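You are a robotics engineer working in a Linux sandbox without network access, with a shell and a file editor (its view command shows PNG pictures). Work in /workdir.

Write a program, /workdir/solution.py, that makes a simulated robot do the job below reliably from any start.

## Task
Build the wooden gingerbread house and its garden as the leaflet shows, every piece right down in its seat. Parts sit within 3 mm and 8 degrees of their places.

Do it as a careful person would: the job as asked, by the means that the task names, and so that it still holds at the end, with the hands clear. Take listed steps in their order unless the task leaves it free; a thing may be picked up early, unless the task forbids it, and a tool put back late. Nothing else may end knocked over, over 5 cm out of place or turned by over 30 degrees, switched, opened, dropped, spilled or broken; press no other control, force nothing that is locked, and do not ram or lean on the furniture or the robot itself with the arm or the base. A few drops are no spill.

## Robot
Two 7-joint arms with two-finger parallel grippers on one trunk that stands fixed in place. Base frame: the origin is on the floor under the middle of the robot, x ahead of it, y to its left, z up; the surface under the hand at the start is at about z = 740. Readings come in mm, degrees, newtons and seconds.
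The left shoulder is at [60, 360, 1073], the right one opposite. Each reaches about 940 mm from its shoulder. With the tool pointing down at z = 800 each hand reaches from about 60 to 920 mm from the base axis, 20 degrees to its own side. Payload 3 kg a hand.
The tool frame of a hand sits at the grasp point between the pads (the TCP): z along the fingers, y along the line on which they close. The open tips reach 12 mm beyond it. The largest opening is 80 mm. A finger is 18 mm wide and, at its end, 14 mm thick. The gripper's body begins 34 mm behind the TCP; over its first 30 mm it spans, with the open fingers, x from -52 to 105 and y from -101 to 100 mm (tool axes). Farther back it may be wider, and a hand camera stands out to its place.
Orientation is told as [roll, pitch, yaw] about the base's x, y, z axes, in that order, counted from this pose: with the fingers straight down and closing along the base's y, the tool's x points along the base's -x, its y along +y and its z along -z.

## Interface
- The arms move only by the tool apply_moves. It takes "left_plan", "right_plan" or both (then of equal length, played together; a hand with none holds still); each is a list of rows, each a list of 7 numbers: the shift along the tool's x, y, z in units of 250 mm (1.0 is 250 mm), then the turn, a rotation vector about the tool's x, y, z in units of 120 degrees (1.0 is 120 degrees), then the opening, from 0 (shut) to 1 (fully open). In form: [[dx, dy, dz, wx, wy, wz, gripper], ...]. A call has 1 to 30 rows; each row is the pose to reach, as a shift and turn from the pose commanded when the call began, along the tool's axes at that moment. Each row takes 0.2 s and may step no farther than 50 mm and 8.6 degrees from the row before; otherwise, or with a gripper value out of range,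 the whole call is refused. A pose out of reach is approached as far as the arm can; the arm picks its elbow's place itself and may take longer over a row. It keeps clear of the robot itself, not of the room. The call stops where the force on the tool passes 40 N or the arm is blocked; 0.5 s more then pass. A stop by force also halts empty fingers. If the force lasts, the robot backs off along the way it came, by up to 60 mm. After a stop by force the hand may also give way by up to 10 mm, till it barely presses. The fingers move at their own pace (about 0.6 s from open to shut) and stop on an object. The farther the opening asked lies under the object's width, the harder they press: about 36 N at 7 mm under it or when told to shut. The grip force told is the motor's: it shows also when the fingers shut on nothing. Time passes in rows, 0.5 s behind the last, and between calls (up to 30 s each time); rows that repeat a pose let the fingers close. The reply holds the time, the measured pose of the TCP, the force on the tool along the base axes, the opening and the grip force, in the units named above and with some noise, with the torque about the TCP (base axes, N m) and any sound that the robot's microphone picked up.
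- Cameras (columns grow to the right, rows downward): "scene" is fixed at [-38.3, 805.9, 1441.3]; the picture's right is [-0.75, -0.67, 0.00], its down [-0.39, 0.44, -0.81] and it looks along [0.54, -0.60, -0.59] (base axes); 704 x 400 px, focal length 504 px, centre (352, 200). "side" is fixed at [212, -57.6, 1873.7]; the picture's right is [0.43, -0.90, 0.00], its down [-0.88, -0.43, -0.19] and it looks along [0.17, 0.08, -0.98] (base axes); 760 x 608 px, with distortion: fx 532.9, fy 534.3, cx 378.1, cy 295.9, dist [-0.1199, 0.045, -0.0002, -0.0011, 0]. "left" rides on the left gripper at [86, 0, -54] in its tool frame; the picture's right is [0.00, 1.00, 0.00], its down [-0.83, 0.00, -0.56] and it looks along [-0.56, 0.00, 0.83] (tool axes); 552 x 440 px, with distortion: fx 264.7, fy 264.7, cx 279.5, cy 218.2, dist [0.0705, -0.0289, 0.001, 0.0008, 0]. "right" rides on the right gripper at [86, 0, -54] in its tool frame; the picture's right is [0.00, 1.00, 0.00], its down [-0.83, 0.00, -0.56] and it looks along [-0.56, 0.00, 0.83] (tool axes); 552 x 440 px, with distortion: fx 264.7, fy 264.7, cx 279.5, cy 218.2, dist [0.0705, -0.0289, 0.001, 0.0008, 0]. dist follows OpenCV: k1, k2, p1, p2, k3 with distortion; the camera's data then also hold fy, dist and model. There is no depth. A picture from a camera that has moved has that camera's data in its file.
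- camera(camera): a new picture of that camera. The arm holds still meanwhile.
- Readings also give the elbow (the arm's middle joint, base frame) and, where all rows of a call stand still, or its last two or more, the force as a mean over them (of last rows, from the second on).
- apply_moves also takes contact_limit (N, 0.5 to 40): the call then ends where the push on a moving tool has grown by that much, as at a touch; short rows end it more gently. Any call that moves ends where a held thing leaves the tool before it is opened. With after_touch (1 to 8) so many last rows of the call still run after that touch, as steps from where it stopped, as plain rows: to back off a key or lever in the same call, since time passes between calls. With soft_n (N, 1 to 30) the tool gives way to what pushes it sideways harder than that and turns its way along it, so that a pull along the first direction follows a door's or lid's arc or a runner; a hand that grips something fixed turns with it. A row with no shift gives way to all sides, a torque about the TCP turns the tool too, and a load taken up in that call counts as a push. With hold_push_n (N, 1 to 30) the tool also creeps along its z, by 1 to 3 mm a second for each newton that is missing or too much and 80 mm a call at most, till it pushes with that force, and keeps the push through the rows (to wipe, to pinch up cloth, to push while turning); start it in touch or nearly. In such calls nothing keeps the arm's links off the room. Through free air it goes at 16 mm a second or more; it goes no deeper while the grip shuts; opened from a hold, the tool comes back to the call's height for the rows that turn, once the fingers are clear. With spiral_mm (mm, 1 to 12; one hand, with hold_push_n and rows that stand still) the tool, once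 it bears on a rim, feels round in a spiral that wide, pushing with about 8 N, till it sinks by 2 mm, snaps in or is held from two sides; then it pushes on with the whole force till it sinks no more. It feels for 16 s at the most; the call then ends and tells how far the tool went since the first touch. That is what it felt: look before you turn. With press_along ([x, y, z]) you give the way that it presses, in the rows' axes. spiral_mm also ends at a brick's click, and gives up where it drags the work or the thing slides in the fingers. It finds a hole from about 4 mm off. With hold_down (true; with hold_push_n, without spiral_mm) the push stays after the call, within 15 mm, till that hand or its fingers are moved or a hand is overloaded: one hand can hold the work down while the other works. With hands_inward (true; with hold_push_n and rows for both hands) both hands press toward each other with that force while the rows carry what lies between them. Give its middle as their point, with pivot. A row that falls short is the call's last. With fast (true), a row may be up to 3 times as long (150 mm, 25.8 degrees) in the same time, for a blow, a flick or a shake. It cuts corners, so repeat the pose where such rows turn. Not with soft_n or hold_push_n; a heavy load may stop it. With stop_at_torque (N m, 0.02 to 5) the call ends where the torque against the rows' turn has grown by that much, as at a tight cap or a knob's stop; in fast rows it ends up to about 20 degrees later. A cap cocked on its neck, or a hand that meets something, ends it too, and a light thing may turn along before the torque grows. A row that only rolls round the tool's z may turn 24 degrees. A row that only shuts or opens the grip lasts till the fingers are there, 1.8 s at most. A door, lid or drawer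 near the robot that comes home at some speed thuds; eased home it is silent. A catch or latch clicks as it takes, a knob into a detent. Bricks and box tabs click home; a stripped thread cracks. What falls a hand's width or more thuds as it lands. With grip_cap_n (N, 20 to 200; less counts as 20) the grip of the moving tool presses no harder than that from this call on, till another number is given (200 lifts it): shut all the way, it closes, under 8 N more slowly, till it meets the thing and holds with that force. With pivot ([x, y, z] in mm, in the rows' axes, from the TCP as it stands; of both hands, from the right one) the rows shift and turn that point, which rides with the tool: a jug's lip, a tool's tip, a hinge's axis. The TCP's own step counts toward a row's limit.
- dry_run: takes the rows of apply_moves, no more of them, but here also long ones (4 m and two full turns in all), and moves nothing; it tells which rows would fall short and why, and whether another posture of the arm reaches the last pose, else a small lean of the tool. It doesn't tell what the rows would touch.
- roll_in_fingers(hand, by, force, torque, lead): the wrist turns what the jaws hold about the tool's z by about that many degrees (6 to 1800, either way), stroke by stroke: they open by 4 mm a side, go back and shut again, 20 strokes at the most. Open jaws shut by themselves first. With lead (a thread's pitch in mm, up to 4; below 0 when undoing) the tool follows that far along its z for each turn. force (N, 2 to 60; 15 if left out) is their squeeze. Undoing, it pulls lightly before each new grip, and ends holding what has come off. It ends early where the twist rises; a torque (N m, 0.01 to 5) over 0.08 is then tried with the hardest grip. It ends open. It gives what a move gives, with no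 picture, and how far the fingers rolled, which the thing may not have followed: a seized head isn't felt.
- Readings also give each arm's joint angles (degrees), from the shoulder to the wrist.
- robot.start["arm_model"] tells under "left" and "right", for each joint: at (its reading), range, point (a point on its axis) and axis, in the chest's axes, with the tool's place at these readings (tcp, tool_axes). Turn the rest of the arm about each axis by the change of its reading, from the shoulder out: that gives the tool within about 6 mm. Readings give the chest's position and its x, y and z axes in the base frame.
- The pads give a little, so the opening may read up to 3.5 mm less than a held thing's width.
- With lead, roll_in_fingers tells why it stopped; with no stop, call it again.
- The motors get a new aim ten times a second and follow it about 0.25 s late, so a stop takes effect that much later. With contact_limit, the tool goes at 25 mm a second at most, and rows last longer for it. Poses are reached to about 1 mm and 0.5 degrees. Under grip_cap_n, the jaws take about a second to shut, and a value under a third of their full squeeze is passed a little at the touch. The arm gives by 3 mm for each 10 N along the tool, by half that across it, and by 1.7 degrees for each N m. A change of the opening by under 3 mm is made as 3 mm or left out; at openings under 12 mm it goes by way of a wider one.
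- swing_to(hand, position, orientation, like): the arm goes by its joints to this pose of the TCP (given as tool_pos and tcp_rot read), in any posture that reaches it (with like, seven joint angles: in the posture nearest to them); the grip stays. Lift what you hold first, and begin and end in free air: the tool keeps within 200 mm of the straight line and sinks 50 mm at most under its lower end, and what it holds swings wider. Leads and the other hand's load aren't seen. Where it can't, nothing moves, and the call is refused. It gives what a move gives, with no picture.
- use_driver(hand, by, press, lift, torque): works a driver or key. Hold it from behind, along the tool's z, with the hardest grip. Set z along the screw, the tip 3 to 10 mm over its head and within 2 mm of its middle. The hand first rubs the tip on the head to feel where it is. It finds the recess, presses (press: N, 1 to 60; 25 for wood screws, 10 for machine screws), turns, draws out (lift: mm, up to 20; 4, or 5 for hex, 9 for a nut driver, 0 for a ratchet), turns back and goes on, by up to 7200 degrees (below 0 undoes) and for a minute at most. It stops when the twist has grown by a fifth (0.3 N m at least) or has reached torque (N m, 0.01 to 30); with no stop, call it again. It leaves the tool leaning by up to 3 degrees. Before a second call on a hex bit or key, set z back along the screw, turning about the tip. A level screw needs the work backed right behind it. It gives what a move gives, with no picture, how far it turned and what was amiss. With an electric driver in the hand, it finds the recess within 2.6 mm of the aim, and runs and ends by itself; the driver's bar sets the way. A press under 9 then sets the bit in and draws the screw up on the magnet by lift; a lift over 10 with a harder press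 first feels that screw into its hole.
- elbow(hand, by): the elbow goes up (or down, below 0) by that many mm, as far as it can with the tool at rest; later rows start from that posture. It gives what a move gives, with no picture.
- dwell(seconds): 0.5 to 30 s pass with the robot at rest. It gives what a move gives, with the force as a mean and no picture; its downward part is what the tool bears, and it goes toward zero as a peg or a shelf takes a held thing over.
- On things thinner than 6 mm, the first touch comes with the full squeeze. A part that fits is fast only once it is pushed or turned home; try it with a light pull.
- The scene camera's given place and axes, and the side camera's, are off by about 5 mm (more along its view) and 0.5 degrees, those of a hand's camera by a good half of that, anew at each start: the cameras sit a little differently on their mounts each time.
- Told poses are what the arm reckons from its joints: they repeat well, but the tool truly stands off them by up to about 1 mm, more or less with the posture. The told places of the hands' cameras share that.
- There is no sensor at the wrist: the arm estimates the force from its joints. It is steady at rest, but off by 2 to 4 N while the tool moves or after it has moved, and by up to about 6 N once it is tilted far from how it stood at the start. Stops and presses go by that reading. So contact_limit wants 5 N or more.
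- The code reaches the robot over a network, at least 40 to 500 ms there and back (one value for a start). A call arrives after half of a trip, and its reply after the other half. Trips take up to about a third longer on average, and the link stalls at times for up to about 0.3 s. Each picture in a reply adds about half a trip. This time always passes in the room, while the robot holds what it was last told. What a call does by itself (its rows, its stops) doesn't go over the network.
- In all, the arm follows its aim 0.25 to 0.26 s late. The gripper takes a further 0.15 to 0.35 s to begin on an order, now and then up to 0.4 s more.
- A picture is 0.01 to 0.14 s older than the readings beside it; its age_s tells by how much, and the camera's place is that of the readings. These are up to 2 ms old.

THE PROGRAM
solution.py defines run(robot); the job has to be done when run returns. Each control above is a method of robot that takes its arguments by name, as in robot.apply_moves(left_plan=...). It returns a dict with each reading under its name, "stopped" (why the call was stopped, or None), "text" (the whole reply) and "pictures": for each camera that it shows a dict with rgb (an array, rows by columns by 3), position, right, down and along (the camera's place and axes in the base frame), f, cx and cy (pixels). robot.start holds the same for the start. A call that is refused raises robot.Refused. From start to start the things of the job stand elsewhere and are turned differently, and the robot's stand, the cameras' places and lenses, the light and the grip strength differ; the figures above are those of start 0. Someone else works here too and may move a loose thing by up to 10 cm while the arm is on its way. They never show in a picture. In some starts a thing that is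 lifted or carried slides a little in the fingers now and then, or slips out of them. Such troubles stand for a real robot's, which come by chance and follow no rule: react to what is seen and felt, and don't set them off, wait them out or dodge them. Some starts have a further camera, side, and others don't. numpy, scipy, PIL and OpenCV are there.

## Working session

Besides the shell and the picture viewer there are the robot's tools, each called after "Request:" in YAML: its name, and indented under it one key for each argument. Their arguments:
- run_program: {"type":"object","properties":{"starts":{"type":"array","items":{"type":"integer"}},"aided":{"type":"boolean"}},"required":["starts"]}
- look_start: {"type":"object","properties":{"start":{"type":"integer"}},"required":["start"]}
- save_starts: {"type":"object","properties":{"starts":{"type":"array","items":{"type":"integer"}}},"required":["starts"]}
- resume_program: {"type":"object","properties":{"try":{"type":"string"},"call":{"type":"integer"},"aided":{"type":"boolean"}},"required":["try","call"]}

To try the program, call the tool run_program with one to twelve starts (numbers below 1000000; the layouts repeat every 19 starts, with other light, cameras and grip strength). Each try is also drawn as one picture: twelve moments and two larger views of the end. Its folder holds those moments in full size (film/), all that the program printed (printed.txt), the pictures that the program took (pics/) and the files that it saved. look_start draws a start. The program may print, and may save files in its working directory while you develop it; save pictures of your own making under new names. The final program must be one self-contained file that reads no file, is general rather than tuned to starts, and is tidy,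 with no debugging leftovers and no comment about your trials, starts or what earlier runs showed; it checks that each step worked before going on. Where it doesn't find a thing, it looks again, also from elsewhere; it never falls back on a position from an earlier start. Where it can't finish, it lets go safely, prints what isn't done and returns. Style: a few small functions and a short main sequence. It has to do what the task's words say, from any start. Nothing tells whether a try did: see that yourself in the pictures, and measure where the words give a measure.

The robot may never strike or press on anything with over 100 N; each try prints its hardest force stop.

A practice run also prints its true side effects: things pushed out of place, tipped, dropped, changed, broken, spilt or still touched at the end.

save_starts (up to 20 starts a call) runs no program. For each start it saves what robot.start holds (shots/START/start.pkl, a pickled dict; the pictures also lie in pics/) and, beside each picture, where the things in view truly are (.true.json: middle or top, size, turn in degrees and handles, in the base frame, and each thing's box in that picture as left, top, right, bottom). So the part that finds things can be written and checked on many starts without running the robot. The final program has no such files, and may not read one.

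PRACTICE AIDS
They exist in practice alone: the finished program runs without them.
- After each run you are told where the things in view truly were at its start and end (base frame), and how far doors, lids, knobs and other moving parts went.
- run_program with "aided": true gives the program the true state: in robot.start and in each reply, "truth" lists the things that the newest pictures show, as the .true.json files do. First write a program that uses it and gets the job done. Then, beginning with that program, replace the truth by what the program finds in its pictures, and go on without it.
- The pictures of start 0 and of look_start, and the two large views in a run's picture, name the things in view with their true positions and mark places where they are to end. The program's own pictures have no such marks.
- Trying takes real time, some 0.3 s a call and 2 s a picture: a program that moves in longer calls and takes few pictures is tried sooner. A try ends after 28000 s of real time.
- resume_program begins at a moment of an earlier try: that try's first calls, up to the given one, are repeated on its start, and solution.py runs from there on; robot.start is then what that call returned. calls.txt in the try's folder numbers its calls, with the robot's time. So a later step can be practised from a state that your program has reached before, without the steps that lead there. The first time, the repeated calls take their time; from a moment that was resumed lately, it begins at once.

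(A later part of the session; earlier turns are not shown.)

View /workdir/runs/036_start41/film.png

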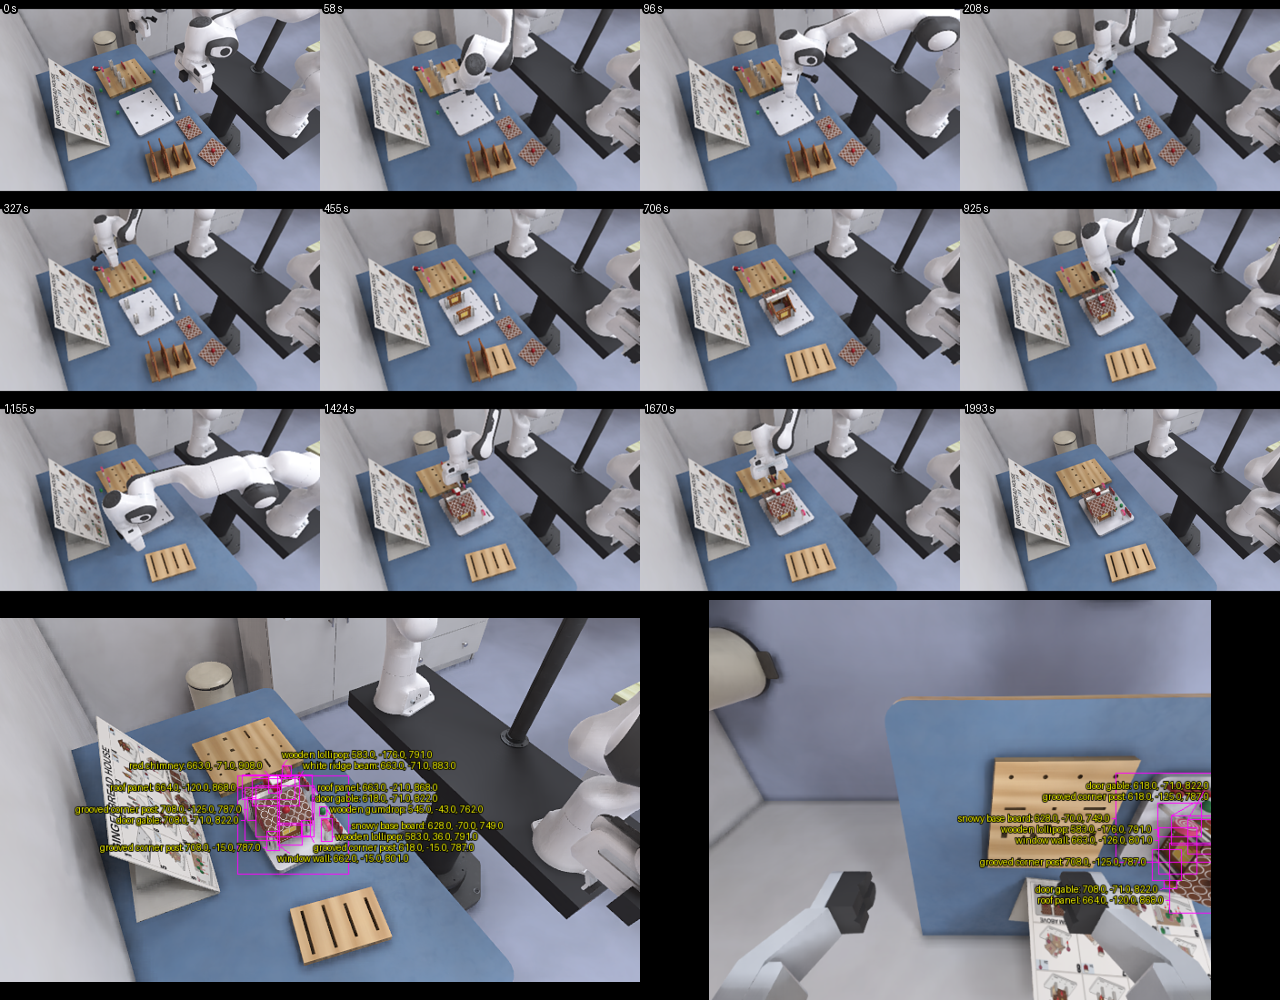

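```bash
cd /workdir/dev; sed -n 255,375p ../runs/036_start41/log.txt | cut -c1-260
```

```text
810s c512 p98 load chimney [ 0.04 -0.01 -0.03  0.13 -0.2  -0.01] 0.77 still 0.77  #191
810s c512 p98 follow board [-0.01  0.05 -0.08  0.02 -0.1   0.02] 0.89  #192
810s c512 p98 refit beam [-0.58 -0.03 -0.01 -0.21  0.3  -0.51] 0.72  #193
815s c515 p98 pushed chimney False [-0.4  -0.38 11.7   0.08 -0.08 -0.12] 
817s c516 p98 felt chimney [-0.16 -0.46 11.41 -0.12 -0.18 -0.07] 
834s c517 p98   spiral t: 833.8 | left_tool_pos: [403.0, 539.5, 1083.2] | left_tcp_rot: [0.5, -0.2, -0.6] | left_ft_force: [-0.2, -2.7, -0.4] | left_mean force: [-0.07, -2.88, -0.12] | left_wrist_torque: [0.22, 0.05, 0.07] | left_width: 25.9 | left_grip_force:
834s c517 p98 felt chimney [ 0.68  1.55 11.13 -0.12 -0.48  0.13] 
834s c518 p99 load chimney [-0.03 -0.01  0.01  0.07  0.07  0.44] 0.71 still 0.71  #194
836s c521 p100 load chimney [-0.04 -0.03  0.03 -0.09 -0.13 -0.2 ] 0.71 still 0.71  #195
836s c521 p100 follow board [ 0.76 -0.77 -0.69  0.38  0.27 -0.05] 0.79  #196
836s c521 p100 refit beam [-0.46  0.64  0.01  0.21  0.5  -0.08] 0.5  #197
841s c524 p100 pushed chimney False [-2.15 -0.46 10.6  -0.01  0.26 -0.24] 
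843s c525 p100 felt chimney [-2.91 -1.38  3.89 -0.3   0.36 -0.27] 
862s c527 p100   spiral t: 862.0 | left_tool_pos: [403.0, 539.5, 1083.2] | left_tcp_rot: [0.5, -0.2, -0.6] | left_ft_force: [-0.5, -3.0, -0.3] | left_mean force: [-0.19, -2.97, -0.11] | left_wrist_torque: [0.31, 0.04, 0.05] | left_width: 25.9 | left_grip_force
862s c527 p100 felt chimney [-2.28  1.77  2.62 -0.01  0.06 -0.04] 
862s c528 p101 load chimney [-0.06  0.01  0.15 -0.2   0.11  0.14] 0.65 still 0.65  #198
869s c533 p102 follow board [ 0.92  0.72  0.55 -0.08  0.01  0.33] 0.8  #199
869s c533 p102 refit chimney [-0.3   0.   -1.23 -0.02 -0.65 -0.46] 0.2  #200
896s c550 p107 follow board [-0.95 -0.57 -0.21 -0.03  0.36 -0.19] 0.82  #201
896s c550 p107 refit chimney [ 0.05  0.16  1.11 -0.23 -0.31 -0.51] 0.37  #202
896s c550 p107 left chimney 0.37 6 [ 0.05  0.16  1.11 -0.23 -0.31 -0.51] 
896s c550 p107 TROUBLE the chimney did not stay in its place 
925s c567 p112 follow tray [-0.34 -0.03  0.06  0.02  0.01  0.07] 0.84  #203
925s c567 p112 follow rack [-0.38 -0.8   0.81 -0.01  0.   -0.03] 0.93  #204
925s c567 p112 follow board [ 0.01  0.21  0.21 -0.   -0.07  0.02] 0.78  #205
925s c567 p112 refit fence [ 0.07  0.04 -0.08 -0.26  0.2   0.28] 0.83  #206
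925s c567 p112 refit roof [-0.01  0.25 -0.04 -0.24 -0.55 -0.26] 0.86  #207
925s c567 p112 refit roof [ 0.33  0.53 -0.48  0.52  1.19  0.01] 0.76  #208
925s c567 p112 refit beam [ 0.57 -0.7  -1.12  0.19 -1.19  0.12] 0.85  #209
925s c567 p112 refit gumdrop [ 0.35  0.27 -0.73 -0.    0.   -0.06] 0.78  #210
925s c567 p112 search chimney [(array([659., -36., 880.]), 0.49, 0.06), (array([659., -36., 880.]), 0.51, 0.04), (array([ 593., -442.,  781.]), 1.0, -0.0), (array([649.,  28., 781.]), 1.0, 0.0)]  #211
963s c583 p116 follow tray [ 0.04 -0.1   0.12  0.03 -0.03 -0.02] 0.77  #212
963s c583 p116 follow rack [ 0.14  0.41 -0.15  0.02 -0.04 -0.01] 0.9  #213
963s c583 p116 follow board [ 0.01  0.04 -0.12  0.02 -0.02 -0.12] 0.76  #214
963s c583 p116 refit fence [-0.11  0.    0.02 -0.08  0.17  0.03] 0.77  #215
963s c583 p116 refit roof [-0.1   0.04  0.08 -0.1  -0.02  0.04] 0.77  #216
963s c583 p116 refit roof [ 0.1   0.07 -0.46  0.08 -0.02  0.05] 0.7  #217
963s c583 p116 refit beam [ 0.08 -0.12 -0.57 -0.01 -0.    0.07] 0.81  #218
963s c583 p116 refit gumdrop [-0.49 -0.21 -0.28  0.29  0.41 -0.07] 0.85  #219
963s c583 p116 refit gumdrop [ 0.1   0.05  0.02 -0.    0.   -0.1 ] 0.74  #220
963s c583 p116 search chimney [(array([660., -44., 893.]), -0.5, 0.49), (array([660., -44., 893.]), -0.5, 0.4), (array([661., -40., 889.]), 0.38, 0.12), (array([660., -44., 893.]), 0.48, 0.1)]  #221
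1010s c600 p121 follow rack [-0.18 -0.47 -0.03 -0.04  0.08  0.12] 0.94  #222
1010s c600 p121 follow board [-0.06 -0.11 -0.16 -0.02  0.04 -0.01] 0.87  #223
1010s c600 p121 search chimney [(array([660., -44., 893.]), -0.49, 0.57), (array([660., -44., 893.]), -0.49, 0.56), (array([660., -44., 893.]), -0.49, 0.5), (array([660., -44., 892.]), 0.49, 0.16)]  #224
1026s c603 p121 LEG chimney left 10.0 24 2 [  0.    -6.22  27.01  54.75 -54.75  77.4 ] goal 
1034s c608 p122 refit chimney [-0.06 -1.5  -1.14 -0.82  0.19  0.94] 0.7  #225
1035s c610 p123 refit chimney [-0.31 -1.34 -0.19 -2.33  0.16 -0.15] 0.67  #226
1035s c610 p123 refit chimney [ 0.11 -0.45 -0.36 -0.49 -0.05  0.04] 0.69  #227
1041s c614 p123 gripped chimney 23.6 [-0.05 -0.03 -0.49 -0.2   0.35 -0.01] 
1044s c617 p124 load chimney [-4.07 -0.04  1.73  0.07  1.99 -0.25] 0.47 MOVED 0.42  #228
1044s c618 p124 LEG chimney left 5.9 24 2 [ -0.04  -9.56  23.88  56.29 -55.69  76.75] goal 
1055s c623 p125 load chimney [-0.03  0.02  0.48 -1.33 -0.56 -0.65] 0.67 still 0.67  #229
1055s c623 p125 follow board [ 0.84 -2.01 -0.62 -0.06 -0.   -0.  ] 0.61  #230
1055s c623 p125 refit beam [ 0.04  0.42 -0.29  0.3   0.21  0.26] 0.69  #231
1058s c625 p126 load chimney [-0.04 -0.01  0.09  0.46  0.16 -0.36] 0.68 still 0.68  #232
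1058s c625 p126 follow board [-0.05  0.11  0.64  0.06  0.02  0.21] 0.13  #233
1058s c625 p126 search board [(array([691., -71., 819.]), 1.0, 0.0), (array([607., -16., 819.]), 1.0, 0.0), (array([698.,  56., 819.]), 1.0, 0.0), (array([676.,  24., 819.]), 1.0, -0.0)]  #234
1058s c625 p126 TROUBLE the board is not where it was 
1062s c627 p126   stop dry_run left hand would fall short: row 12, 13, 14, 15, 16, 17, 18, 19, 20, 21, 22, 23, 24 (row 12: joint 5, 6 at its end (1 is at the sho None 
1062s c628 p126   route straight 
1066s c629 p126   stop apply_moves stopped in row 10 (left hand): the held thing left the tool; the commanded pose is now the measured one [-0.7, 0.9, -0.2] 
1066s c629 p126   sound ['heard: thud, thud'] 
1066s c630 p126 LEG chimney left 5.8 24 2 [ -0.05 -10.12  23.99  55.7  -55.29  75.53] goal 
1071s c632 p126 TROUBLE the chimney slipped out of the fingers 
1106s c651 p131 follow tray [-0.03  0.02 -0.04  0.04 -0.08  0.01] 0.87  #235
1106s c651 p131 follow rack [-0.26  0.1   0.23 -0.01  0.06 -0.01] 0.92  #236
1106s c651 p131 follow board [-0.79  2.07 -0.7  -0.01  0.41  0.01] 0.88  #237
1106s c651 p131 refit fence [ 0.08 -0.11 -0.33 -0.15  0.21 -0.18] 0.83  #238
1106s c651 p131 refit roof [0.09 0.13 0.1  0.06 0.05 0.01] 0.89  #239
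1106s c651 p131 refit roof [ 0.46  0.11 -0.44 -0.1  -0.11  0.07] 0.9  #240
1106s c651 p131 refit beam [-0.1  -0.04 -0.68 -0.26 -0.64 -0.25] 0.92  #241
1106s c651 p131 refit gumdrop [-0.41 -0.18  0.04  0.    0.    0.05] 0.78  #242
1106s c651 p131 search chimney [(array([763.,  87., 751.]), 0.05, 0.76), (array([763.,  88., 750.]), 0.06, 0.76), (array([763.,  87., 751.]), 0.06, 0.76), (array([763.,  88., 751.]), 0.06, 0.75)]  #243
1143s c667 p135 follow rack [ 0.65  0.71  0.34  0.09 -0.1  -0.12] 0.87  #244
1143s c667 p135 search chimney [(array([763.,  87., 751.]), 0.05, 0.93), (array([763.,  87., 751.]), 0.05, 0.92), (array([763.,  87., 751.]), 0.07, 0.92), (array([763.,  87., 751.]), 0.07, 0.92)]  #245
1143s c668 p135 LEG chimney left 13.8 46 2 [  -0.07   -5.2    12.     -0.9  -126.87  126.87] spot 
1161s c673 p136 refit chimney [ 0.15  0.33  0.04  0.89  0.39 -0.84] 0.67  #246
1163s c675 p137 refit chimney [ 0.26  0.24 -0.35  0.01  0.13  0.  ] 0.6  #247
1163s c675 p137 refit chimney [-0.3   0.17  0.07 -0.01 -0.22  0.01] 0.66  #248
1169s c679 p137 gripped chimney 46.0 [ 0.42  0.1  -0.3   0.05  0.03 -0.22] 
1172s c682 p138 load chimney [-0.36  0.06  0.17  0.42  2.27  0.14] 0.62 still 0.62  #249
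1187s c691 p139 refit chimney [-0.05  1.84 -2.24 -0.01  0.33 -0.  ] 0.63  #250
1187s c692 p139 LEG chimney left 5.6 24 2 [  0.    -6.39  30.33  32.1  -32.1   85.79] goal 
1196s c697 p140 refit chimney [ 0.08 -0.21  0.48  0.01 -0.32  0.  ] 0.73  #251
1198s c699 p141 refit chimney [-0.11  0.04 -0.1  -0.   -0.23  0.02] 0.72  #252
1198s c699 p141 refit chimney [ 0.03 -0.1   0.03 -0.    0.07 -0.  ] 0.74  #253
1204s c703 p141 gripped chimney 23.6 [ 0.49  0.19  0.15 -0.06 -0.07 -0.25] 
1207s c705 p141   stop apply_moves stopped in row 5 (left hand): the held thing left the tool; the commanded pose is now the measured one [0.0, 2.3, 0.6] 
1207s c705 p141 TROUBLE the chimney slipped out of the fingers 
1240s c727 p147 follow rack [-0.17 -0.08  0.35 -0.05 -0.12  0.01] 0.91  #254
1240s c727 p147 search chimney [(array([506., 339., 751.]), 0.06, 1.0), (array([506., 339., 751.]), 0.07, 0.99), (array([506., 339., 751.]), 0.07, 0.99), (array([506., 339., 751.]), 0.07, 0.99)]  #255
1270s c745 p153 follow rack [ 0.1  -0.19  0.11 -0.    0.03  0.03] 0.89  #256
1270s c745 p153 search chimney [(array([506., 339., 751.]), 0.07, 1.02), (array([506., 339., 751.]), 0.07, 1.02), (array([506., 339., 751.]), 0.07, 1.02), (array([506., 339., 751.]), 0.07, 1.02)]  #257
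1270s c746 p153 LEG chimney left 5.8 24 2 [  0.    -6.39  30.33  32.07 -32.07  85.79] goal 
1286s c751 p154 refit chimney [ 0.06 -0.03  0.6  -0.03  0.03 -0.75] 0.73  #258
1288s c753 p155 refit chimney [-0.24 -0.07 -0.31 -0.   -0.09  0.01] 0.73  #259
1288s c753 p155 refit chimney [ 0.07 -0.    0.04 -0.    0.    0.  ] 0.74  #260
1294s c757 p155 gripped chimney 23.6 [-0.24 -0.57 -0.13 -0.02  0.04 -0.12] 
1297s c760 p156 load chimney [ 0.34 -0.04  0.52  0.24  1.   -0.68] 0.76 still 0.76  #261
1302s c764 p157 load chimney [-0.09 -0.07  0.08 -0.69 -0.34 -0.76] 0.73 still 0.73  #262
1302s c764 p157 follow board [ 1.42 -0.04 -1.22 -0.03 -0.   -0.19] 0.87  #263
1302s c764 p157 refit beam [ 0.14  0.04 -0.18 -0.21  0.11 -0.19] 0.88  #264
1305s c766 p158 load chimney [-0.05 -0.05  0.04  0.02 -0.01  0.14] 0.72 still 0.72  #265
1305s c766 p158 follow board [-0.46  0.27  0.32  0.14  0.15  0.05] 0.82  #266
1305s c766 p158 refit beam [-0.38 -0.32 -0.16  0.16 -0.07  0.33] 0.82  #267
1312s c770 p158 pushed chimney True [-1.1   0.1  -0.55  0.15 -0.05 -0.21] 
1312s c771 p159 load chimney [ 0.02 -0.03  0.04  0.24  0.74  0.22] 0.62 still 0.62  #268
1318s c775 p160 follow board [ 0.37  0.03 -0.05 -0.1  -0.11 -0.05] 0.72  #269
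1318s c775 p160 refit chimney [ 0.37  0.61 -0.19 -0.43 -0.4  -0.7 ] 0.67  #270
1338s c788 p164 follow board [-0.95 -0.22  0.14 -0.07  0.34  0.02] 0.74  #271
1338s c788 p164 refit chimney [-0.11 -0.3   0.29  1.22  0.46  0.18] 0.69  #272
1338s c788 p164 left chimney 0.69 5 [ 0.25  0.31  0.29  0.79  0.05 -0.51] 
1347s c792 p164 LEG lollipop right 0.5 10 0.25 [  0.   0.  67.   0. -10.   0.] goal 
1353s c797 p165 follow tray [ 0.36 -0.31  0.07 -0.09 -0.1  -0.08] 0.88  #273
1353s c797 p165 refit lollipop [ 0.14 -0.39 -0.11 -0.35  0.05 -0.11] 0.86  #274
1355s c799 p166 follow tray [ 0.12  0.07 -0.3  -0.02  0.06  0.02] 0.88  #275
1355s c799 p166 refit lollipop [ 0.01  0.14 -0.21  0.2   0.04 -0.2 ] 0.85  #276
1355s c799 p166 follow tray [-0.07 -0.04  0.13  0.01 -0.03 -0.02] 0.88  #277
1355s c799 p166 refit lollipop [ 0.06 -0.04 -0.32 -0.08  0.04  0.17] 0.89  #278
1362s c803 p166 gripped lollipop 9.7 [-0.39  0.22 -0.28  0.31 -0.    0.01] 
1369s c809 p167 load lollipop [-0.07 -0.01 -0.03  0.01  0.06  0.02] 0.88 still 0.88  #279
```

```bash
cd /workdir/dev; sed -n 236,256p ../runs/036_start41/log.txt | cut -c1-260; cat ovs.py; OMP_NUM_THREADS=1 python ovs.py 036_start41 188 190 191 193 195 197 198 200 233
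```

```text
755s c476 p91 follow board [ 0.17 -0.2  -0.1   0.01  0.15 -0.23] 0.47  #178
755s c476 p91 refit roof [ 0.95 -0.79 -0.52 -0.43 -0.37  0.18] 0.87  #179
755s c476 p91 left roof 0.87 1 [ 0.39 -0.78  0.28 -0.43 -0.37  0.18] 
763s c479 p91 LEG chimney right 8.4 24 2 [  -6.2    -0.     26.96  104.53   -0.   -146.54] goal 
773s c486 p92 refit chimney [ 0.19 -0.56  0.15 -0.07  0.03  0.  ] 0.73  #180
775s c488 p93 refit chimney [ 0.43 -0.25  0.07 -0.17  0.01 -0.  ] 0.66  #181
775s c488 p93 refit chimney [ 0.61  0.16 -0.41  0.17  0.02 -0.01] 0.72  #182
781s c492 p93 gripped chimney 23.6 [ 0.03  0.15 -0.12  0.02  0.14 -0.1 ] 
784s c495 p94 load chimney [-0.33 -0.   -0.18 -0.75  9.27 -2.58] 0.67 MOVED 0.61  #183
784s c496 p94 LEG chimney right 4.3 24 2 [ -5.99  -0.01  27.24 -91.71  -3.21 153.02] goal 
798s c502 p95 load chimney [ 0.1   0.06 -0.02  0.27  0.46  0.69] 0.78 still 0.78  #184
798s c502 p95 follow board [-0.41 -0.03 -0.23 -0.29 -0.07  0.22] 0.89  #185
798s c502 p95 refit beam [-0.04  0.02  0.    0.01 -0.02  0.34] 0.46  #186
801s c504 p96 load chimney [ 0.06 -0.01 -0.02  0.08  0.13  0.25] 0.77 still 0.77  #187
801s c504 p96 follow board [-0.11  0.01  0.13 -0.02  0.   -0.03] 0.89  #188
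801s c504 p96 refit beam [ 0.11 -0.08 -0.03  0.01 -0.02  0.1 ] 0.6  #189
806s c507 p96 pushed chimney False [-0.32 -0.97 11.46  0.04  0.08  0.03] 
808s c508 p96 felt chimney [-0.08 -0.55 11.17 -0.15 -0.01  0.08] 
808s c509 p97 load chimney [ 0.11  0.05 -0.05  0.41  0.21  0.96] 0.74 still 0.74  #190
810s c512 p98 load chimney [ 0.04 -0.01 -0.03  0.13 -0.2  -0.01] 0.77 still 0.77  #191
810s c512 p98 follow board [-0.01  0.05 -0.08  0.02 -0.1   0.02] 0.89  #192
import sys,cv2,numpy as np
run=sys.argv[1]; args=sys.argv[2:]; crop=None
if ',' in args[0]: crop=list(map(int,args[0].split(','))); args=args[1:]
ims=[]
for a in args:
    im=cv2.imread(f'/workdir/runs/{run}/ov{int(a):04d}.jpg')
    if crop: im=im[crop[1]:crop[3],crop[0]:crop[2]]
    im=np.ascontiguousarray(im); cv2.putText(im,a,(5,30),0,1,(0,255,255),2); ims.append(im)
n=len(ims); c=min(n,2 if n in(2,4) else 3)
while len(ims)%c: ims.append(ims[0]*0)
M=np.vstack([np.hstack(ims[k:k+c]) for k in range(0,len(ims),c)]); s=min(1,1400/M.shape[1],1100/M.shape[0])
cv2.imwrite('/tmp/m.png',cv2.resize(M,None,fx=s,fy=s,interpolation=cv2.INTER_AREA))
```

View /tmp/m.png

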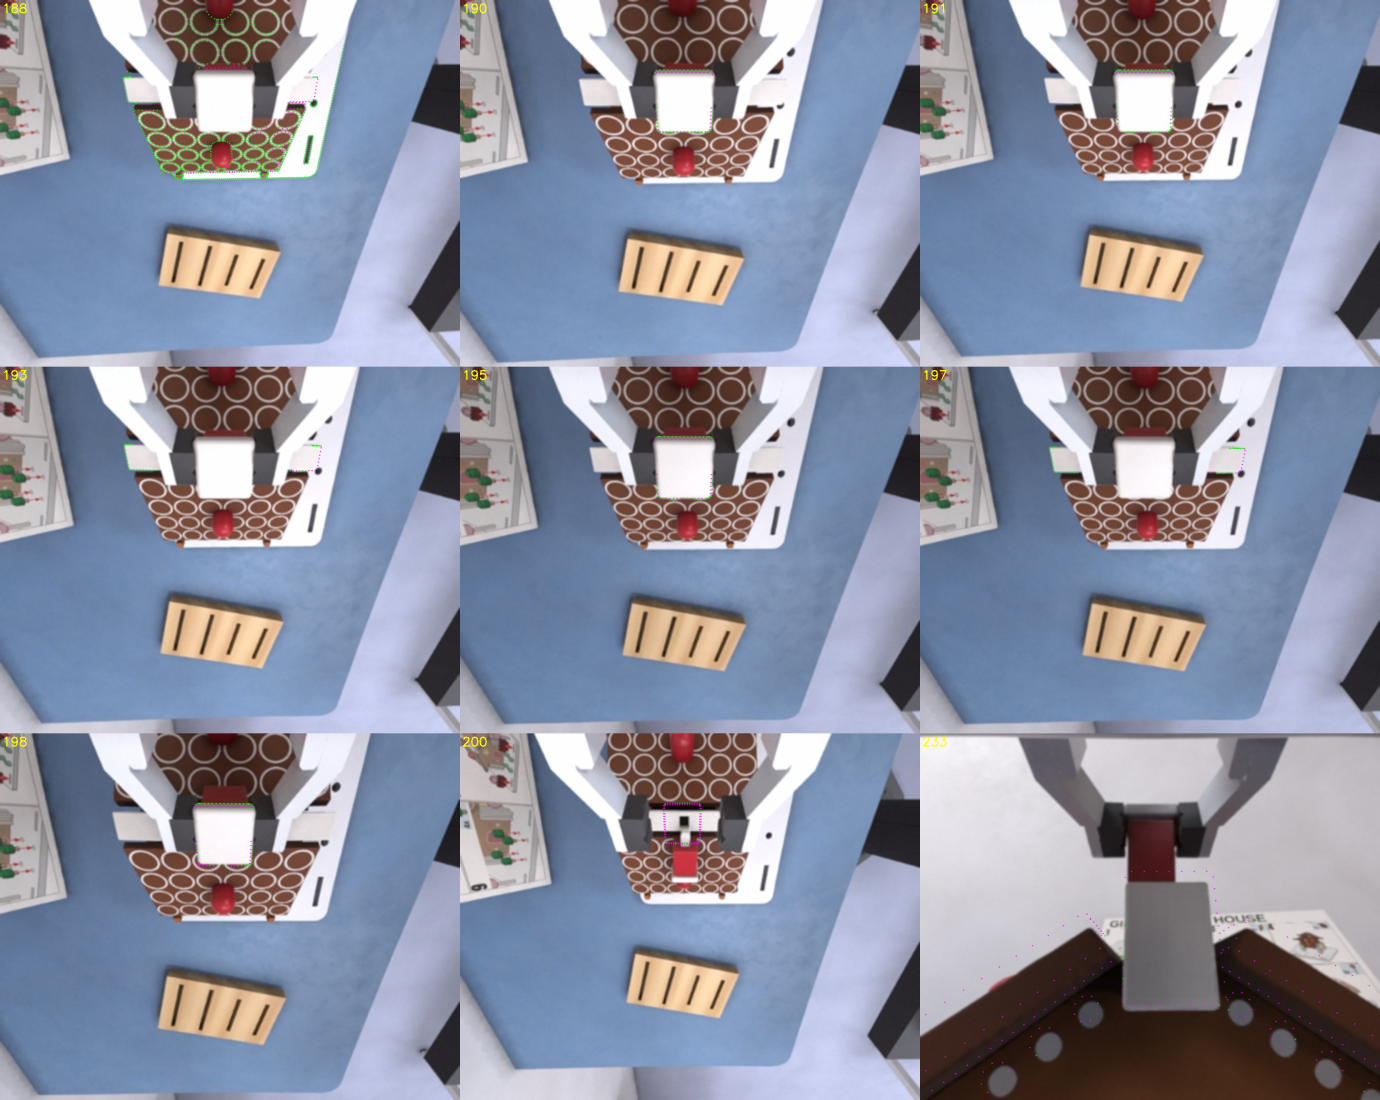

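```bash
cd /workdir/dev; OMP_NUM_THREADS=1 python ovs.py 036_start41 330,0,790,460 181 183 184 190 195 198; grep -n "chimney" p2_models.py p5_plan.py; cat t41.py | head -40
```

```text
p2_models.py:53:def chimney_shape():
p2_models.py:82:         'chimney': rectangle(0, 0, 3.85, 3.85), 'gumdrop': circle(0, 0, 4.35, 12),
p2_models.py:92:    'chimney': [shift(0, 35, 139.3)],
p2_models.py:98:              'fence': [shift(x, -35) for x in (-75, 75)], 'chimney': [shift(0, -35)],
p2_models.py:118:          'roof': roof_shape(), 'chimney': chimney_shape(), 'lollipop': lollipop_shape(), 'gumdrop': gumdrop_shape(),
p2_models.py:126:SYMMETRIES = {**dict.fromkeys(SEATS, HALF_TURNS), 'post': QUARTER_TURNS, 'chimney': QUARTER_TURNS,
p2_models.py:129:              **dict.fromkeys(('post', 'beam', 'chimney'), [-Z, X, Z]),
p5_plan.py:68:    'chimney': upright_grips(24, 30, LEANS),
p5_plan.py:92:    'chimney': pinches(Y, 24, (0, 0, 29)) + pinches(Y, 20, (0, 0, 12)) + pinches(Y, 7, (0, 0, -7))
from dbg import *
import glob,re
seen=collections.defaultdict(list)
for d in (sys.argv[1:] or sorted(glob.glob('../runs/01*'))):
    run=d.split('/')[-1]
    if not os.path.exists(f'../runs/{run}/replies.pkl'): continue
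    for n,(name,k,r) in enumerate(replies(run),1):
        for l in r['text'].split('\n'):
            if re.match(r'(t|left_.*|right_.*|chest .*):',l) or 'joints allow' in l or name in('camera','dry_run'): continue
            seen[re.sub(r'-?[\d.]+','#',l)[:130]].append(f'{run}:{n}')
for l,v in seen.items(): print(len(v),l,v[:1],v[-1:], sorted({x.split(':')[0] for x in v}) if 'lean' in l or 'touch' in l else '')
```

View /tmp/m.png

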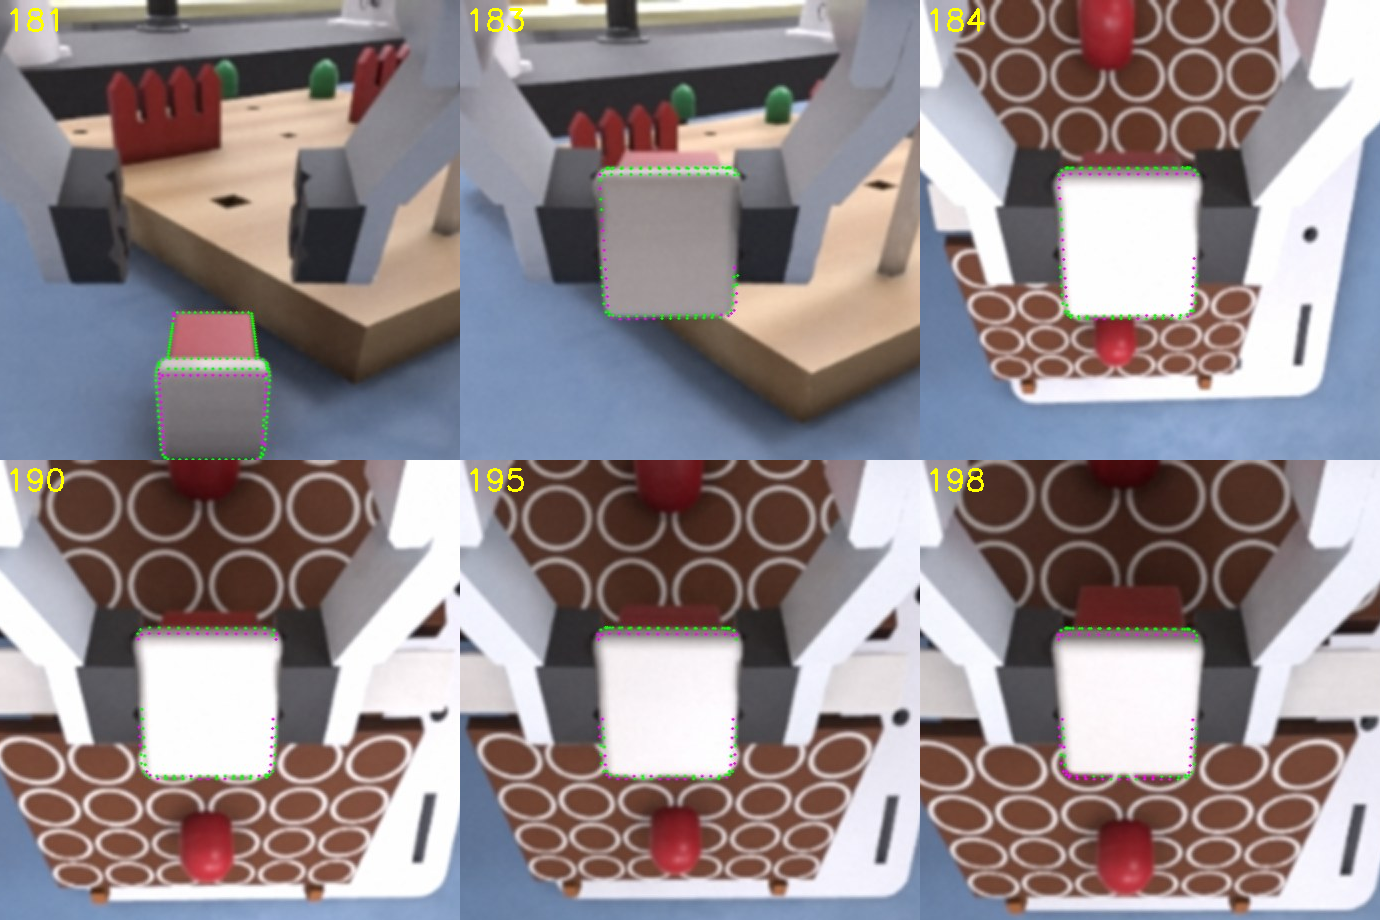

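```bash
cd /workdir/dev; sed -n 1,300p p3_vision.py
```

```text
# ---------------------------------------------------------------- pictures

def chroma(rgb):
    logs = np.log(rgb.astype(np.float32) + 12)
    return logs[..., ::2] - logs[..., 1:2]


class View:
    """A picture of a hand's camera, with the pose and the opening of that hand."""

    def __init__(self, picture, hand):
        self.hand, self.width = hand, hand.width
        self.image = cv2.GaussianBlur(picture['rgb'].astype(np.float32), (0, 0), 0.7)
        self.size = np.array(self.image.shape[1::-1])
        self.focal = np.array([picture['f'], picture['fy']], np.float32)
        self.centre = np.array([picture['cx'], picture['cy']], np.float32) - 0.5
        self.distortion = np.array(picture['dist'], np.float32)
        axes = Rotation.from_matrix(np.c_[picture['right'], picture['down'], picture['along']]).as_matrix()
        self.tool = hand.offset @ pose(picture['position'], axes) @ inverse(MOUNT)

    @property
    def camera(self):
        return self.tool @ self.hand.mount

    def colours(self):
        """For each pixel and colour, 100 for a match down to -100 for none."""
        tints = chroma(self.image) - self.hand.tint.astype(np.float32)
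        offs = [np.linalg.norm(tints - row[:2], axis=2) / row[2] for row in CHROMAS.astype(np.float32)]
        return np.dstack([(200 / (1 + off ** 4) - 100).astype(np.int8) for off in [*offs, self.image.max(2) / 80]])

    def grain(self):
        """For each pixel, a complex number with twice the angle of its gradient, and a size of 1 at a clear edge."""
        slopes = cv2.Sobel(self.image, -1, 1, 0, scale=1 / 8) + 1j * cv2.Sobel(self.image, -1, 0, 1, scale=1 / 8)
        grain = (slopes ** 2).sum(2) / ((np.abs(slopes) ** 2).sum(2) + 40)
        return cv2.GaussianBlur(grain.real, (0, 0), 1) + 1j * cv2.GaussianBlur(grain.imag, (0, 0), 1)

    def project(self, points):
        """Pixels of points in the camera's frame."""
        depth = np.maximum(points[..., 2], 1e-3)
        x, y = np.clip(points[..., 0] / depth, -1.6, 1.6), np.clip(points[..., 1] / depth, -1.6, 1.6)
        k1, k2, p1, p2, k3 = self.distortion
        r2 = x * x + y * y
        radial = 1 + r2 * (k1 + r2 * (k2 + r2 * k3))
        bent = np.stack([x * radial + 2 * p1 * x * y + p2 * (r2 + 2 * x * x),
                         y * radial + 2 * p2 * x * y + p1 * (r2 + 2 * y * y)], -1)
        return (bent * self.focal + self.centre).astype(np.float32)

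    def rays(self, pixels):
        """The directions in the base frame that the pixels look along, each 1 mm deep."""
        flat = cv2.undistortPoints(((pixels - self.centre) / self.focal)[:, None], np.eye(3), self.distortion)[:, 0]
        return np.c_[flat, np.ones(len(flat))] @ self.camera[:3, :3].T

    def meet(self, pixels, height):
        """The points at this height that the pixels show."""
        rays, eye = self.rays(pixels), self.camera[:3, 3]
        return eye + rays * ((height - eye[2]) / np.minimum(rays[:, 2], -1e-3))[:, None]

    def framed(self, pixels, border=4):
        return ((pixels > border) & (pixels < self.size - 1 - border)).all(-1)

    def entries(self, points, others, fingers=True):
        """For each of the other things and the hand's parts, how far along the way to each point it is met."""
        hand = [(FINGER, self.tool @ frame) for frame in finger_frames(self.width)] + [(PALM_FACE, self.tool)]
        shares = [np.ones(len(points))]
        for solids, frame, margin in [(*o, -0.15) for o in others] + [(*o, 0.7) for o in hand * fingers]:
            shares.append(solids.entry((inverse(frame) @ self.camera)[:3, 3], apply(inverse(frame), points), margin))
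        return np.array(shares)

    def shows(self, points, others=(), fingers=True):
        """Tells which points lie in the picture, clear of the hand and of other things."""
        seen = self.framed(self.project(apply(inverse(self.camera), points)))
        seen[seen] = self.entries(points[seen], others, fingers).min(0) >= 1
        return seen


class Evidence:
    """A view together with what the known things hide in it and what they account for."""

    def __init__(self, view, others=(), fingers=True):
        self.view = view
        grid = np.stack(np.meshgrid(*[np.arange(1.5, size + 2, 4) for size in view.size]), -1)
        shares = view.entries(view.camera[:3, 3] + 2000 * view.rays(grid.reshape(-1, 2)), others, fingers)
        self.depth = 2000 * shares.min(0).reshape(grid.shape[:2])
        nearest = shares.argmin(0).reshape(grid.shape[:2])
        self.colour = np.array([-1] + [shape.colour for shape, _ in others] + [-1] * 3)[nearest]
        self.printed = np.isin(nearest, [k for k, (shape, _) in enumerate(others, 1) if shape is SHAPES['leaflet']])
        known = np.kron(self.printed, np.ones((4, 4), np.uint8))[:view.size[1], :view.size[0]].copy()
        for shape, frame in others:
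            edges = shape.edges[facing_edges(shape, frame, view)]
            at, seen, _ = self.sample(apply(inverse(view.camera) @ frame, edges))
            known[at[0][seen], at[1][seen]] = 1
        self.known_edges = cv2.dilate(known, np.ones((5, 5)))
        fresh = view.grain * (1 - np.float32(0.85) * self.known_edges)
        real, imaginary = (cv2.GaussianBlur(half, (0, 0), 4)[2::4, 2::4] for half in (fresh.real, fresh.imag))
        self.haze = (real + 1j * imaginary) / (np.hypot(real, imaginary) + 0.15)

    def sample(self, points):
        """The rows and columns of points in the camera's frame, whether they show, and whether a thing hides them."""
        pixels = self.view.project(points)
        column, row = np.moveaxis(np.clip(pixels + 0.5, 0, self.view.size - 1).astype(int), -1, 0)
        depth = self.depth[row // 4, column // 4]
        framed, clear = self.view.framed(pixels), points[..., 2] < depth + 6
        return (row, column), framed & clear, framed & ~clear & (depth > 110)

    def colour_match(self, at, colours):
        match = self.view.colours[(*at, colours)] / np.float32(100)
        coarse = at[0] // 4, at[1] // 4
        return np.where((self.colour[coarse] == colours) | self.printed[coarse], np.minimum(match, 0.3), match)

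    def grain(self, at, rough):
        if rough:
            return self.haze[at[0] // 4, at[1] // 4]
        return self.view.grain[at] * (1 - np.float32(0.7) * self.known_edges[at])

    def edge_spots(self, colour, count):
        """Pixels at random on unexplained edges of this colour, and for each another one along the edge."""
        tinted = cv2.dilate(np.uint8(self.view.colours[..., colour] > 0), np.ones((3, 3))) > 0
        rows, columns = np.nonzero(tinted & (np.abs(self.view.grain) > 0.35) & (self.known_edges == 0))
        spots = np.c_[columns, rows][self.depth[rows // 4, columns // 4] > 110]
        spots = np.r_[spots, [self.view.size // 2]]
        _, cells, crowds = np.unique(spots // 48 @ (1, 99), return_inverse=True, return_counts=True)
        spots = RANDOM.choice(spots, count, p=crowds[cells] ** -0.5 / (crowds ** 0.5).sum())
        along = 1j * np.sqrt(self.view.grain[spots[:, 1], spots[:, 0]]) * RANDOM.choice([-3, 3], count)
        return spots, spots + np.c_[along.real, along.imag]


# ---------------------------------------------------------------- fitting shapes to edges

def facing_edges(shape, frame, view):
    """Numbers of the shape's edge points that are turned toward the camera or lie on the outline."""
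    rays = unit(shape.edges - (inverse(frame) @ view.camera)[:3, 3])
    left, right = dot(shape.left, rays), dot(shape.right, rays)
    sharp = (dot(shape.left, shape.right) < 0.85) | (shape.signs != 0)
    facing = np.minimum(left, right) < np.where(shape.signs != 0, -0.25, 0)
    return np.flatnonzero(np.where(sharp, facing & (np.abs(dot(shape.tangents, rays)) < 0.97), left * right < 0))


def visible_edges(shape, frame, view, others=()):
    index = facing_edges(shape, frame, view)
    return index[view.shows(apply(frame, shape.edges[index]), [(shape, frame), *others], shape is not PADS)]


def match_edges(shape, frame, view, index, reach):
    """Looks across each edge point for the picture's edge, up to reach pixels away.

    Gives the points and their cross directions in the shape's frame, the mm to a pixel,
    the offsets found in pixels and a weight for each.
    """
    to_camera = inverse(view.camera) @ frame
    points, sums = shape.edges[index], shape.left[index] + shape.right[index]
    rays = unit(points - inverse(to_camera)[:3, 3])
    smooth = (dot(shape.left, shape.right)[index] >= 0.85) & (shape.signs[index] == 0)
    outward = sums - rays * dot(sums, rays)[:, None]
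    across = unit(np.where(smooth[:, None], outward, np.cross(rays, shape.tangents[index])))
    seen = apply(to_camera, points)
    pixels = view.project(seen)
    stride = view.project(seen + 0.2 * across @ to_camera[:3, :3].T) - pixels
    scale = 0.2 / (np.linalg.norm(stride, axis=1) + 1e-9)
    offsets = np.arange(-reach - 1, reach + 1.1, 0.5, dtype=np.float32)
    maps = pixels[:, None] + unit(stride)[:, None] * offsets[:, None]
    profile = cv2.remap(view.image, maps.astype(np.float32), None, cv2.INTER_CUBIC, borderMode=cv2.BORDER_REPLICATE)
    change = profile[:, 2:] - profile[:, :-2]
    slope = np.linalg.norm(change, axis=2)
    before, peak, after = slope[:, :-2], slope[:, 1:-1], slope[:, 2:]
    allowed = (peak >= before) & (peak > after) & (shape.signs[index, None] * change[:, 1:-1].sum(2) <= 0)
    strength = peak ** 2 / (peak ** 2 + 8.0 ** 2) * allowed
    strongest = np.argmax(strength * peak ** 0.25 * np.exp(-(offsets[2:-2] / reach) ** 2), axis=1)
    at = np.arange(len(strongest)), strongest
    fraction = (after[at] - before[at]) / (2 * (2 * peak[at] - before[at] - after[at]) + 1e-6)
    return points, across, scale, offsets[2:-2][strongest] + 0.5 * np.clip(fraction, -1, 1), strength[at]


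def edge_equations(shape, frame, view, index, reach):
    """Weighted linear equations for the twist, in the shape's frame, that lays its edges on the picture's."""
    points, across, scale, offsets, strength = match_edges(shape, frame, view, index, reach)
    noise, spacing = 0.3 + 0.25 * reach, np.minimum(1, shape.steps[index] / scale / 3)
    weight = np.sqrt(strength / (1 + (offsets / (0.35 * reach)) ** 2) ** 2 * spacing) / noise
    rows = np.c_[across, np.radians(np.cross(points, across))] / scale[:, None]
    return rows * weight[:, None], offsets * weight, strength * (np.abs(offsets) < 1.2)


def adjoint(frame):
    """Turns a twist told in this frame into the same twist told in the outer one."""
    rotation = frame[:3, :3]
    return np.block([[rotation, np.radians(np.cross(frame[:3, 3], rotation.T).T)], [np.zeros((3, 3)), rotation]])


def fit(shape, guess, views, spread, axes=None, others=(), reaches=(6, 6, 4, 3, 2, 1.5, 1.5, 1.5), start=None):
    """Fits a shape's pose to the edges in the views.

    The pose may differ from the guess by about spread: three shifts and three turns, told in the frame
    axes. Gives the pose and the share of the shape's edges that were found.
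    """
    axes = pose(apply(guess, shape.middle)) if axes is None else axes
    six = np.zeros(6) if start is None else twist(inverse(axes) @ start @ inverse(guess) @ axes)
    for turn_number, reach in enumerate(reaches):
        frame = axes @ untwist(six) @ inverse(axes) @ guess
        if turn_number % 3 == 0:
            indices = [visible_edges(shape, frame, view, others) for view in views]
        parts = [edge_equations(shape, frame, view, index, reach)
                 for view, index in zip(views, indices) if len(index) > 3]
        if not parts:
            return guess, 0.0
        rows, values, found = map(np.concatenate, zip(*parts))
        rows = rows @ adjoint(inverse(frame) @ axes @ shift(*six[:3]))
        prior = 1 / np.square(spread)
        six = six + np.linalg.solve(rows.T @ rows + np.diag(prior), rows.T @ values - prior * six)
    return axes @ untwist(six) @ inverse(axes) @ guess, found.sum() / (len(found) + 8)


def best(results):
    """Of results that each hold a pose and its score, the one with the highest score."""
    return max(results, key=lambda result: result[1])


# ---------------------------------------------------------------- searching for shapes

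def jittered(frames, pivot, spread, count):
    """Copies of the poses, each shifted and turned at random about that point of it."""
    frames = np.repeat(frames, count, axis=0)
    six = RANDOM.normal(size=(len(frames), 6)) * spread * (np.arange(len(frames)) % count > 0)[:, None]
    pivots = frames[:, :3, :3] @ pivot + frames[:, :3, 3]
    frames[:, :3, :3] = Rotation.from_rotvec(six[:, 3:], degrees=True).as_matrix() @ frames[:, :3, :3]
    frames[:, :3, 3] = pivots + six[:, :3] - frames[:, :3, :3] @ pivot
    return frames


def likeness(shape, frames, evidence, detail=90, rough=False):
    """How well the shape's colours and edges match the evidence, at each of many poses: 2.5 at best."""
    if len(frames) * detail > 60000:
        return np.concatenate([likeness(shape, half, evidence, detail, rough) for half in np.array_split(frames, 2)])
    faces = np.linspace(0, len(shape.points) - 1, detail).astype(int)
    edges = np.linspace(0, len(shape.edges) - 1, 2 * detail).astype(int)
    sharp = (dot(shape.left, shape.right)[edges] < 0.85) | (shape.signs[edges] != 0)
    sums = np.zeros((4, len(frames)))
    for shown in evidence:
        view = shown.view
        local = (inverse(view.camera) @ frames).astype(np.float32)
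        near = view.framed(view.project(local[:, :3, :3] @ shape.middle + local[:, :3, 3]), -shape.radius / 2)
        rotations, origins = local[near, :3, :3].transpose(0, 2, 1), local[near, None, :3, 3]

        def turned(vectors):
            return vectors.astype(np.float32) @ rotations

        points = turned(shape.points[faces]) + origins
        at, seen, hidden = shown.sample(points)
        weight = np.maximum(-dot(points, turned(shape.normals[faces])) / np.abs(points[..., 2] + 1e-3), 0)
        match = shown.colour_match(at, shape.colours[faces])
        sums[:2, near] += dot(weight, seen * match), dot(weight, seen + 0.6 * hidden)
        points, tangents = turned(shape.edges[edges]) + origins, turned(shape.tangents[edges])
        at, seen, hidden = shown.sample(points)
        left, right = dot(points, turned(shape.left[edges])) < 0, dot(points, turned(shape.right[edges])) < 0
        weight = np.where(left != right, 1, 0.5 * (sharp & left))
        along = tangents[..., :2] * points[..., 2:] - points[..., :2] * tangents[..., 2:]
        doubled = (along[..., 0] - 1j * along[..., 1]) ** 2
        match = -(shown.grain(at, rough) * doubled).real / (np.abs(doubled) + 1e-6)
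        sums[2:, near] += dot(weight, seen * match), dot(weight, seen + 0.6 * hidden)
    return sums[0] / (sums[1] + detail / 16) + 1.5 * sums[2] / (sums[3] + detail / 9)


def climb(shape, frames, evidence, spread, keep=40, rounds=6):
    """Improves the likeliest of many poses by ever smaller random steps; gives them best first."""
    frames = frames[np.argsort(-likeness(shape, frames, evidence, 14, spread[0] > 3))[:40 * keep]]
    frames = frames[np.argsort(-likeness(shape, frames, evidence, 45, spread[0] > 3))]
    cells = np.c_[(frames[:, :3, :3] @ shape.middle + frames[:, :3, 3]) / (4 * spread[0]), 3 * frames[:, 2, 2]]
    distinct = np.unique(np.c_[cells.round(), np.arange(len(frames)) % 2], axis=0, return_index=True)[1]
    frames = frames[np.sort(distinct)[:keep]]
    for scale in np.geomspace(1, 0.1, rounds):
        brood = jittered(frames, shape.middle, scale * np.asarray(spread), 16)
        scores = likeness(shape, brood, evidence, 60, scale * spread[0] > 2).reshape(-1, 16)
        order = np.argsort(-scores.max(1))[:max(8, int(keep * (0.2 + scale)))]
        frames = brood[16 * order + scores.argmax(1)[order]]
    return frames


def placed(rotations, points, where):
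    """Poses with these rotations that bring the points to where they are seen."""
    frames = np.tile(pose(), (len(rotations), 1, 1))
    frames[:, :3, :3], frames[:, :3, 3] = rotations, where - dot(rotations, points[:, None])
    return frames


def resting_guesses(shape, rest, shown, count):
    """Poses at random in which the shape, resting as told, lays one of its level edges on an edge of its colour."""
    picks = RANDOM.choice(np.flatnonzero(np.abs(shape.tangents @ rest[2, :3]) < 0.2), count)
    points, tangents = apply(rest, shape.edges[picks]), shape.tangents[picks] @ rest[:3, :3].T
    here, ahead = (shown.view.meet(pixels, points[:, 2]) for pixels in shown.edge_spots(shape.colour, count))
    yaws = np.arctan2(*(ahead - here).T[1::-1]) - np.arctan2(tangents[:, 1], tangents[:, 0])
    return placed(Rotation.from_rotvec(yaws[:, None] * Z).as_matrix(), points, here) @ rest


def tumbled_guesses(shape, shown, count):
    """Poses at random in which the shape, turned anyhow, lays one of its edges on an edge of its colour."""
    picks = RANDOM.choice(np.flatnonzero(shape.signs == 0), count)
    spots, ahead = shown.edge_spots(shape.colour, count)
    normals = unit(np.cross(shown.view.rays(spots), shown.view.rays(ahead)))
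    rotations = Rotation.from_quat(RANDOM.normal(size=(count, 4)))
    tangents = rotations.apply(shape.tangents[picks])
```

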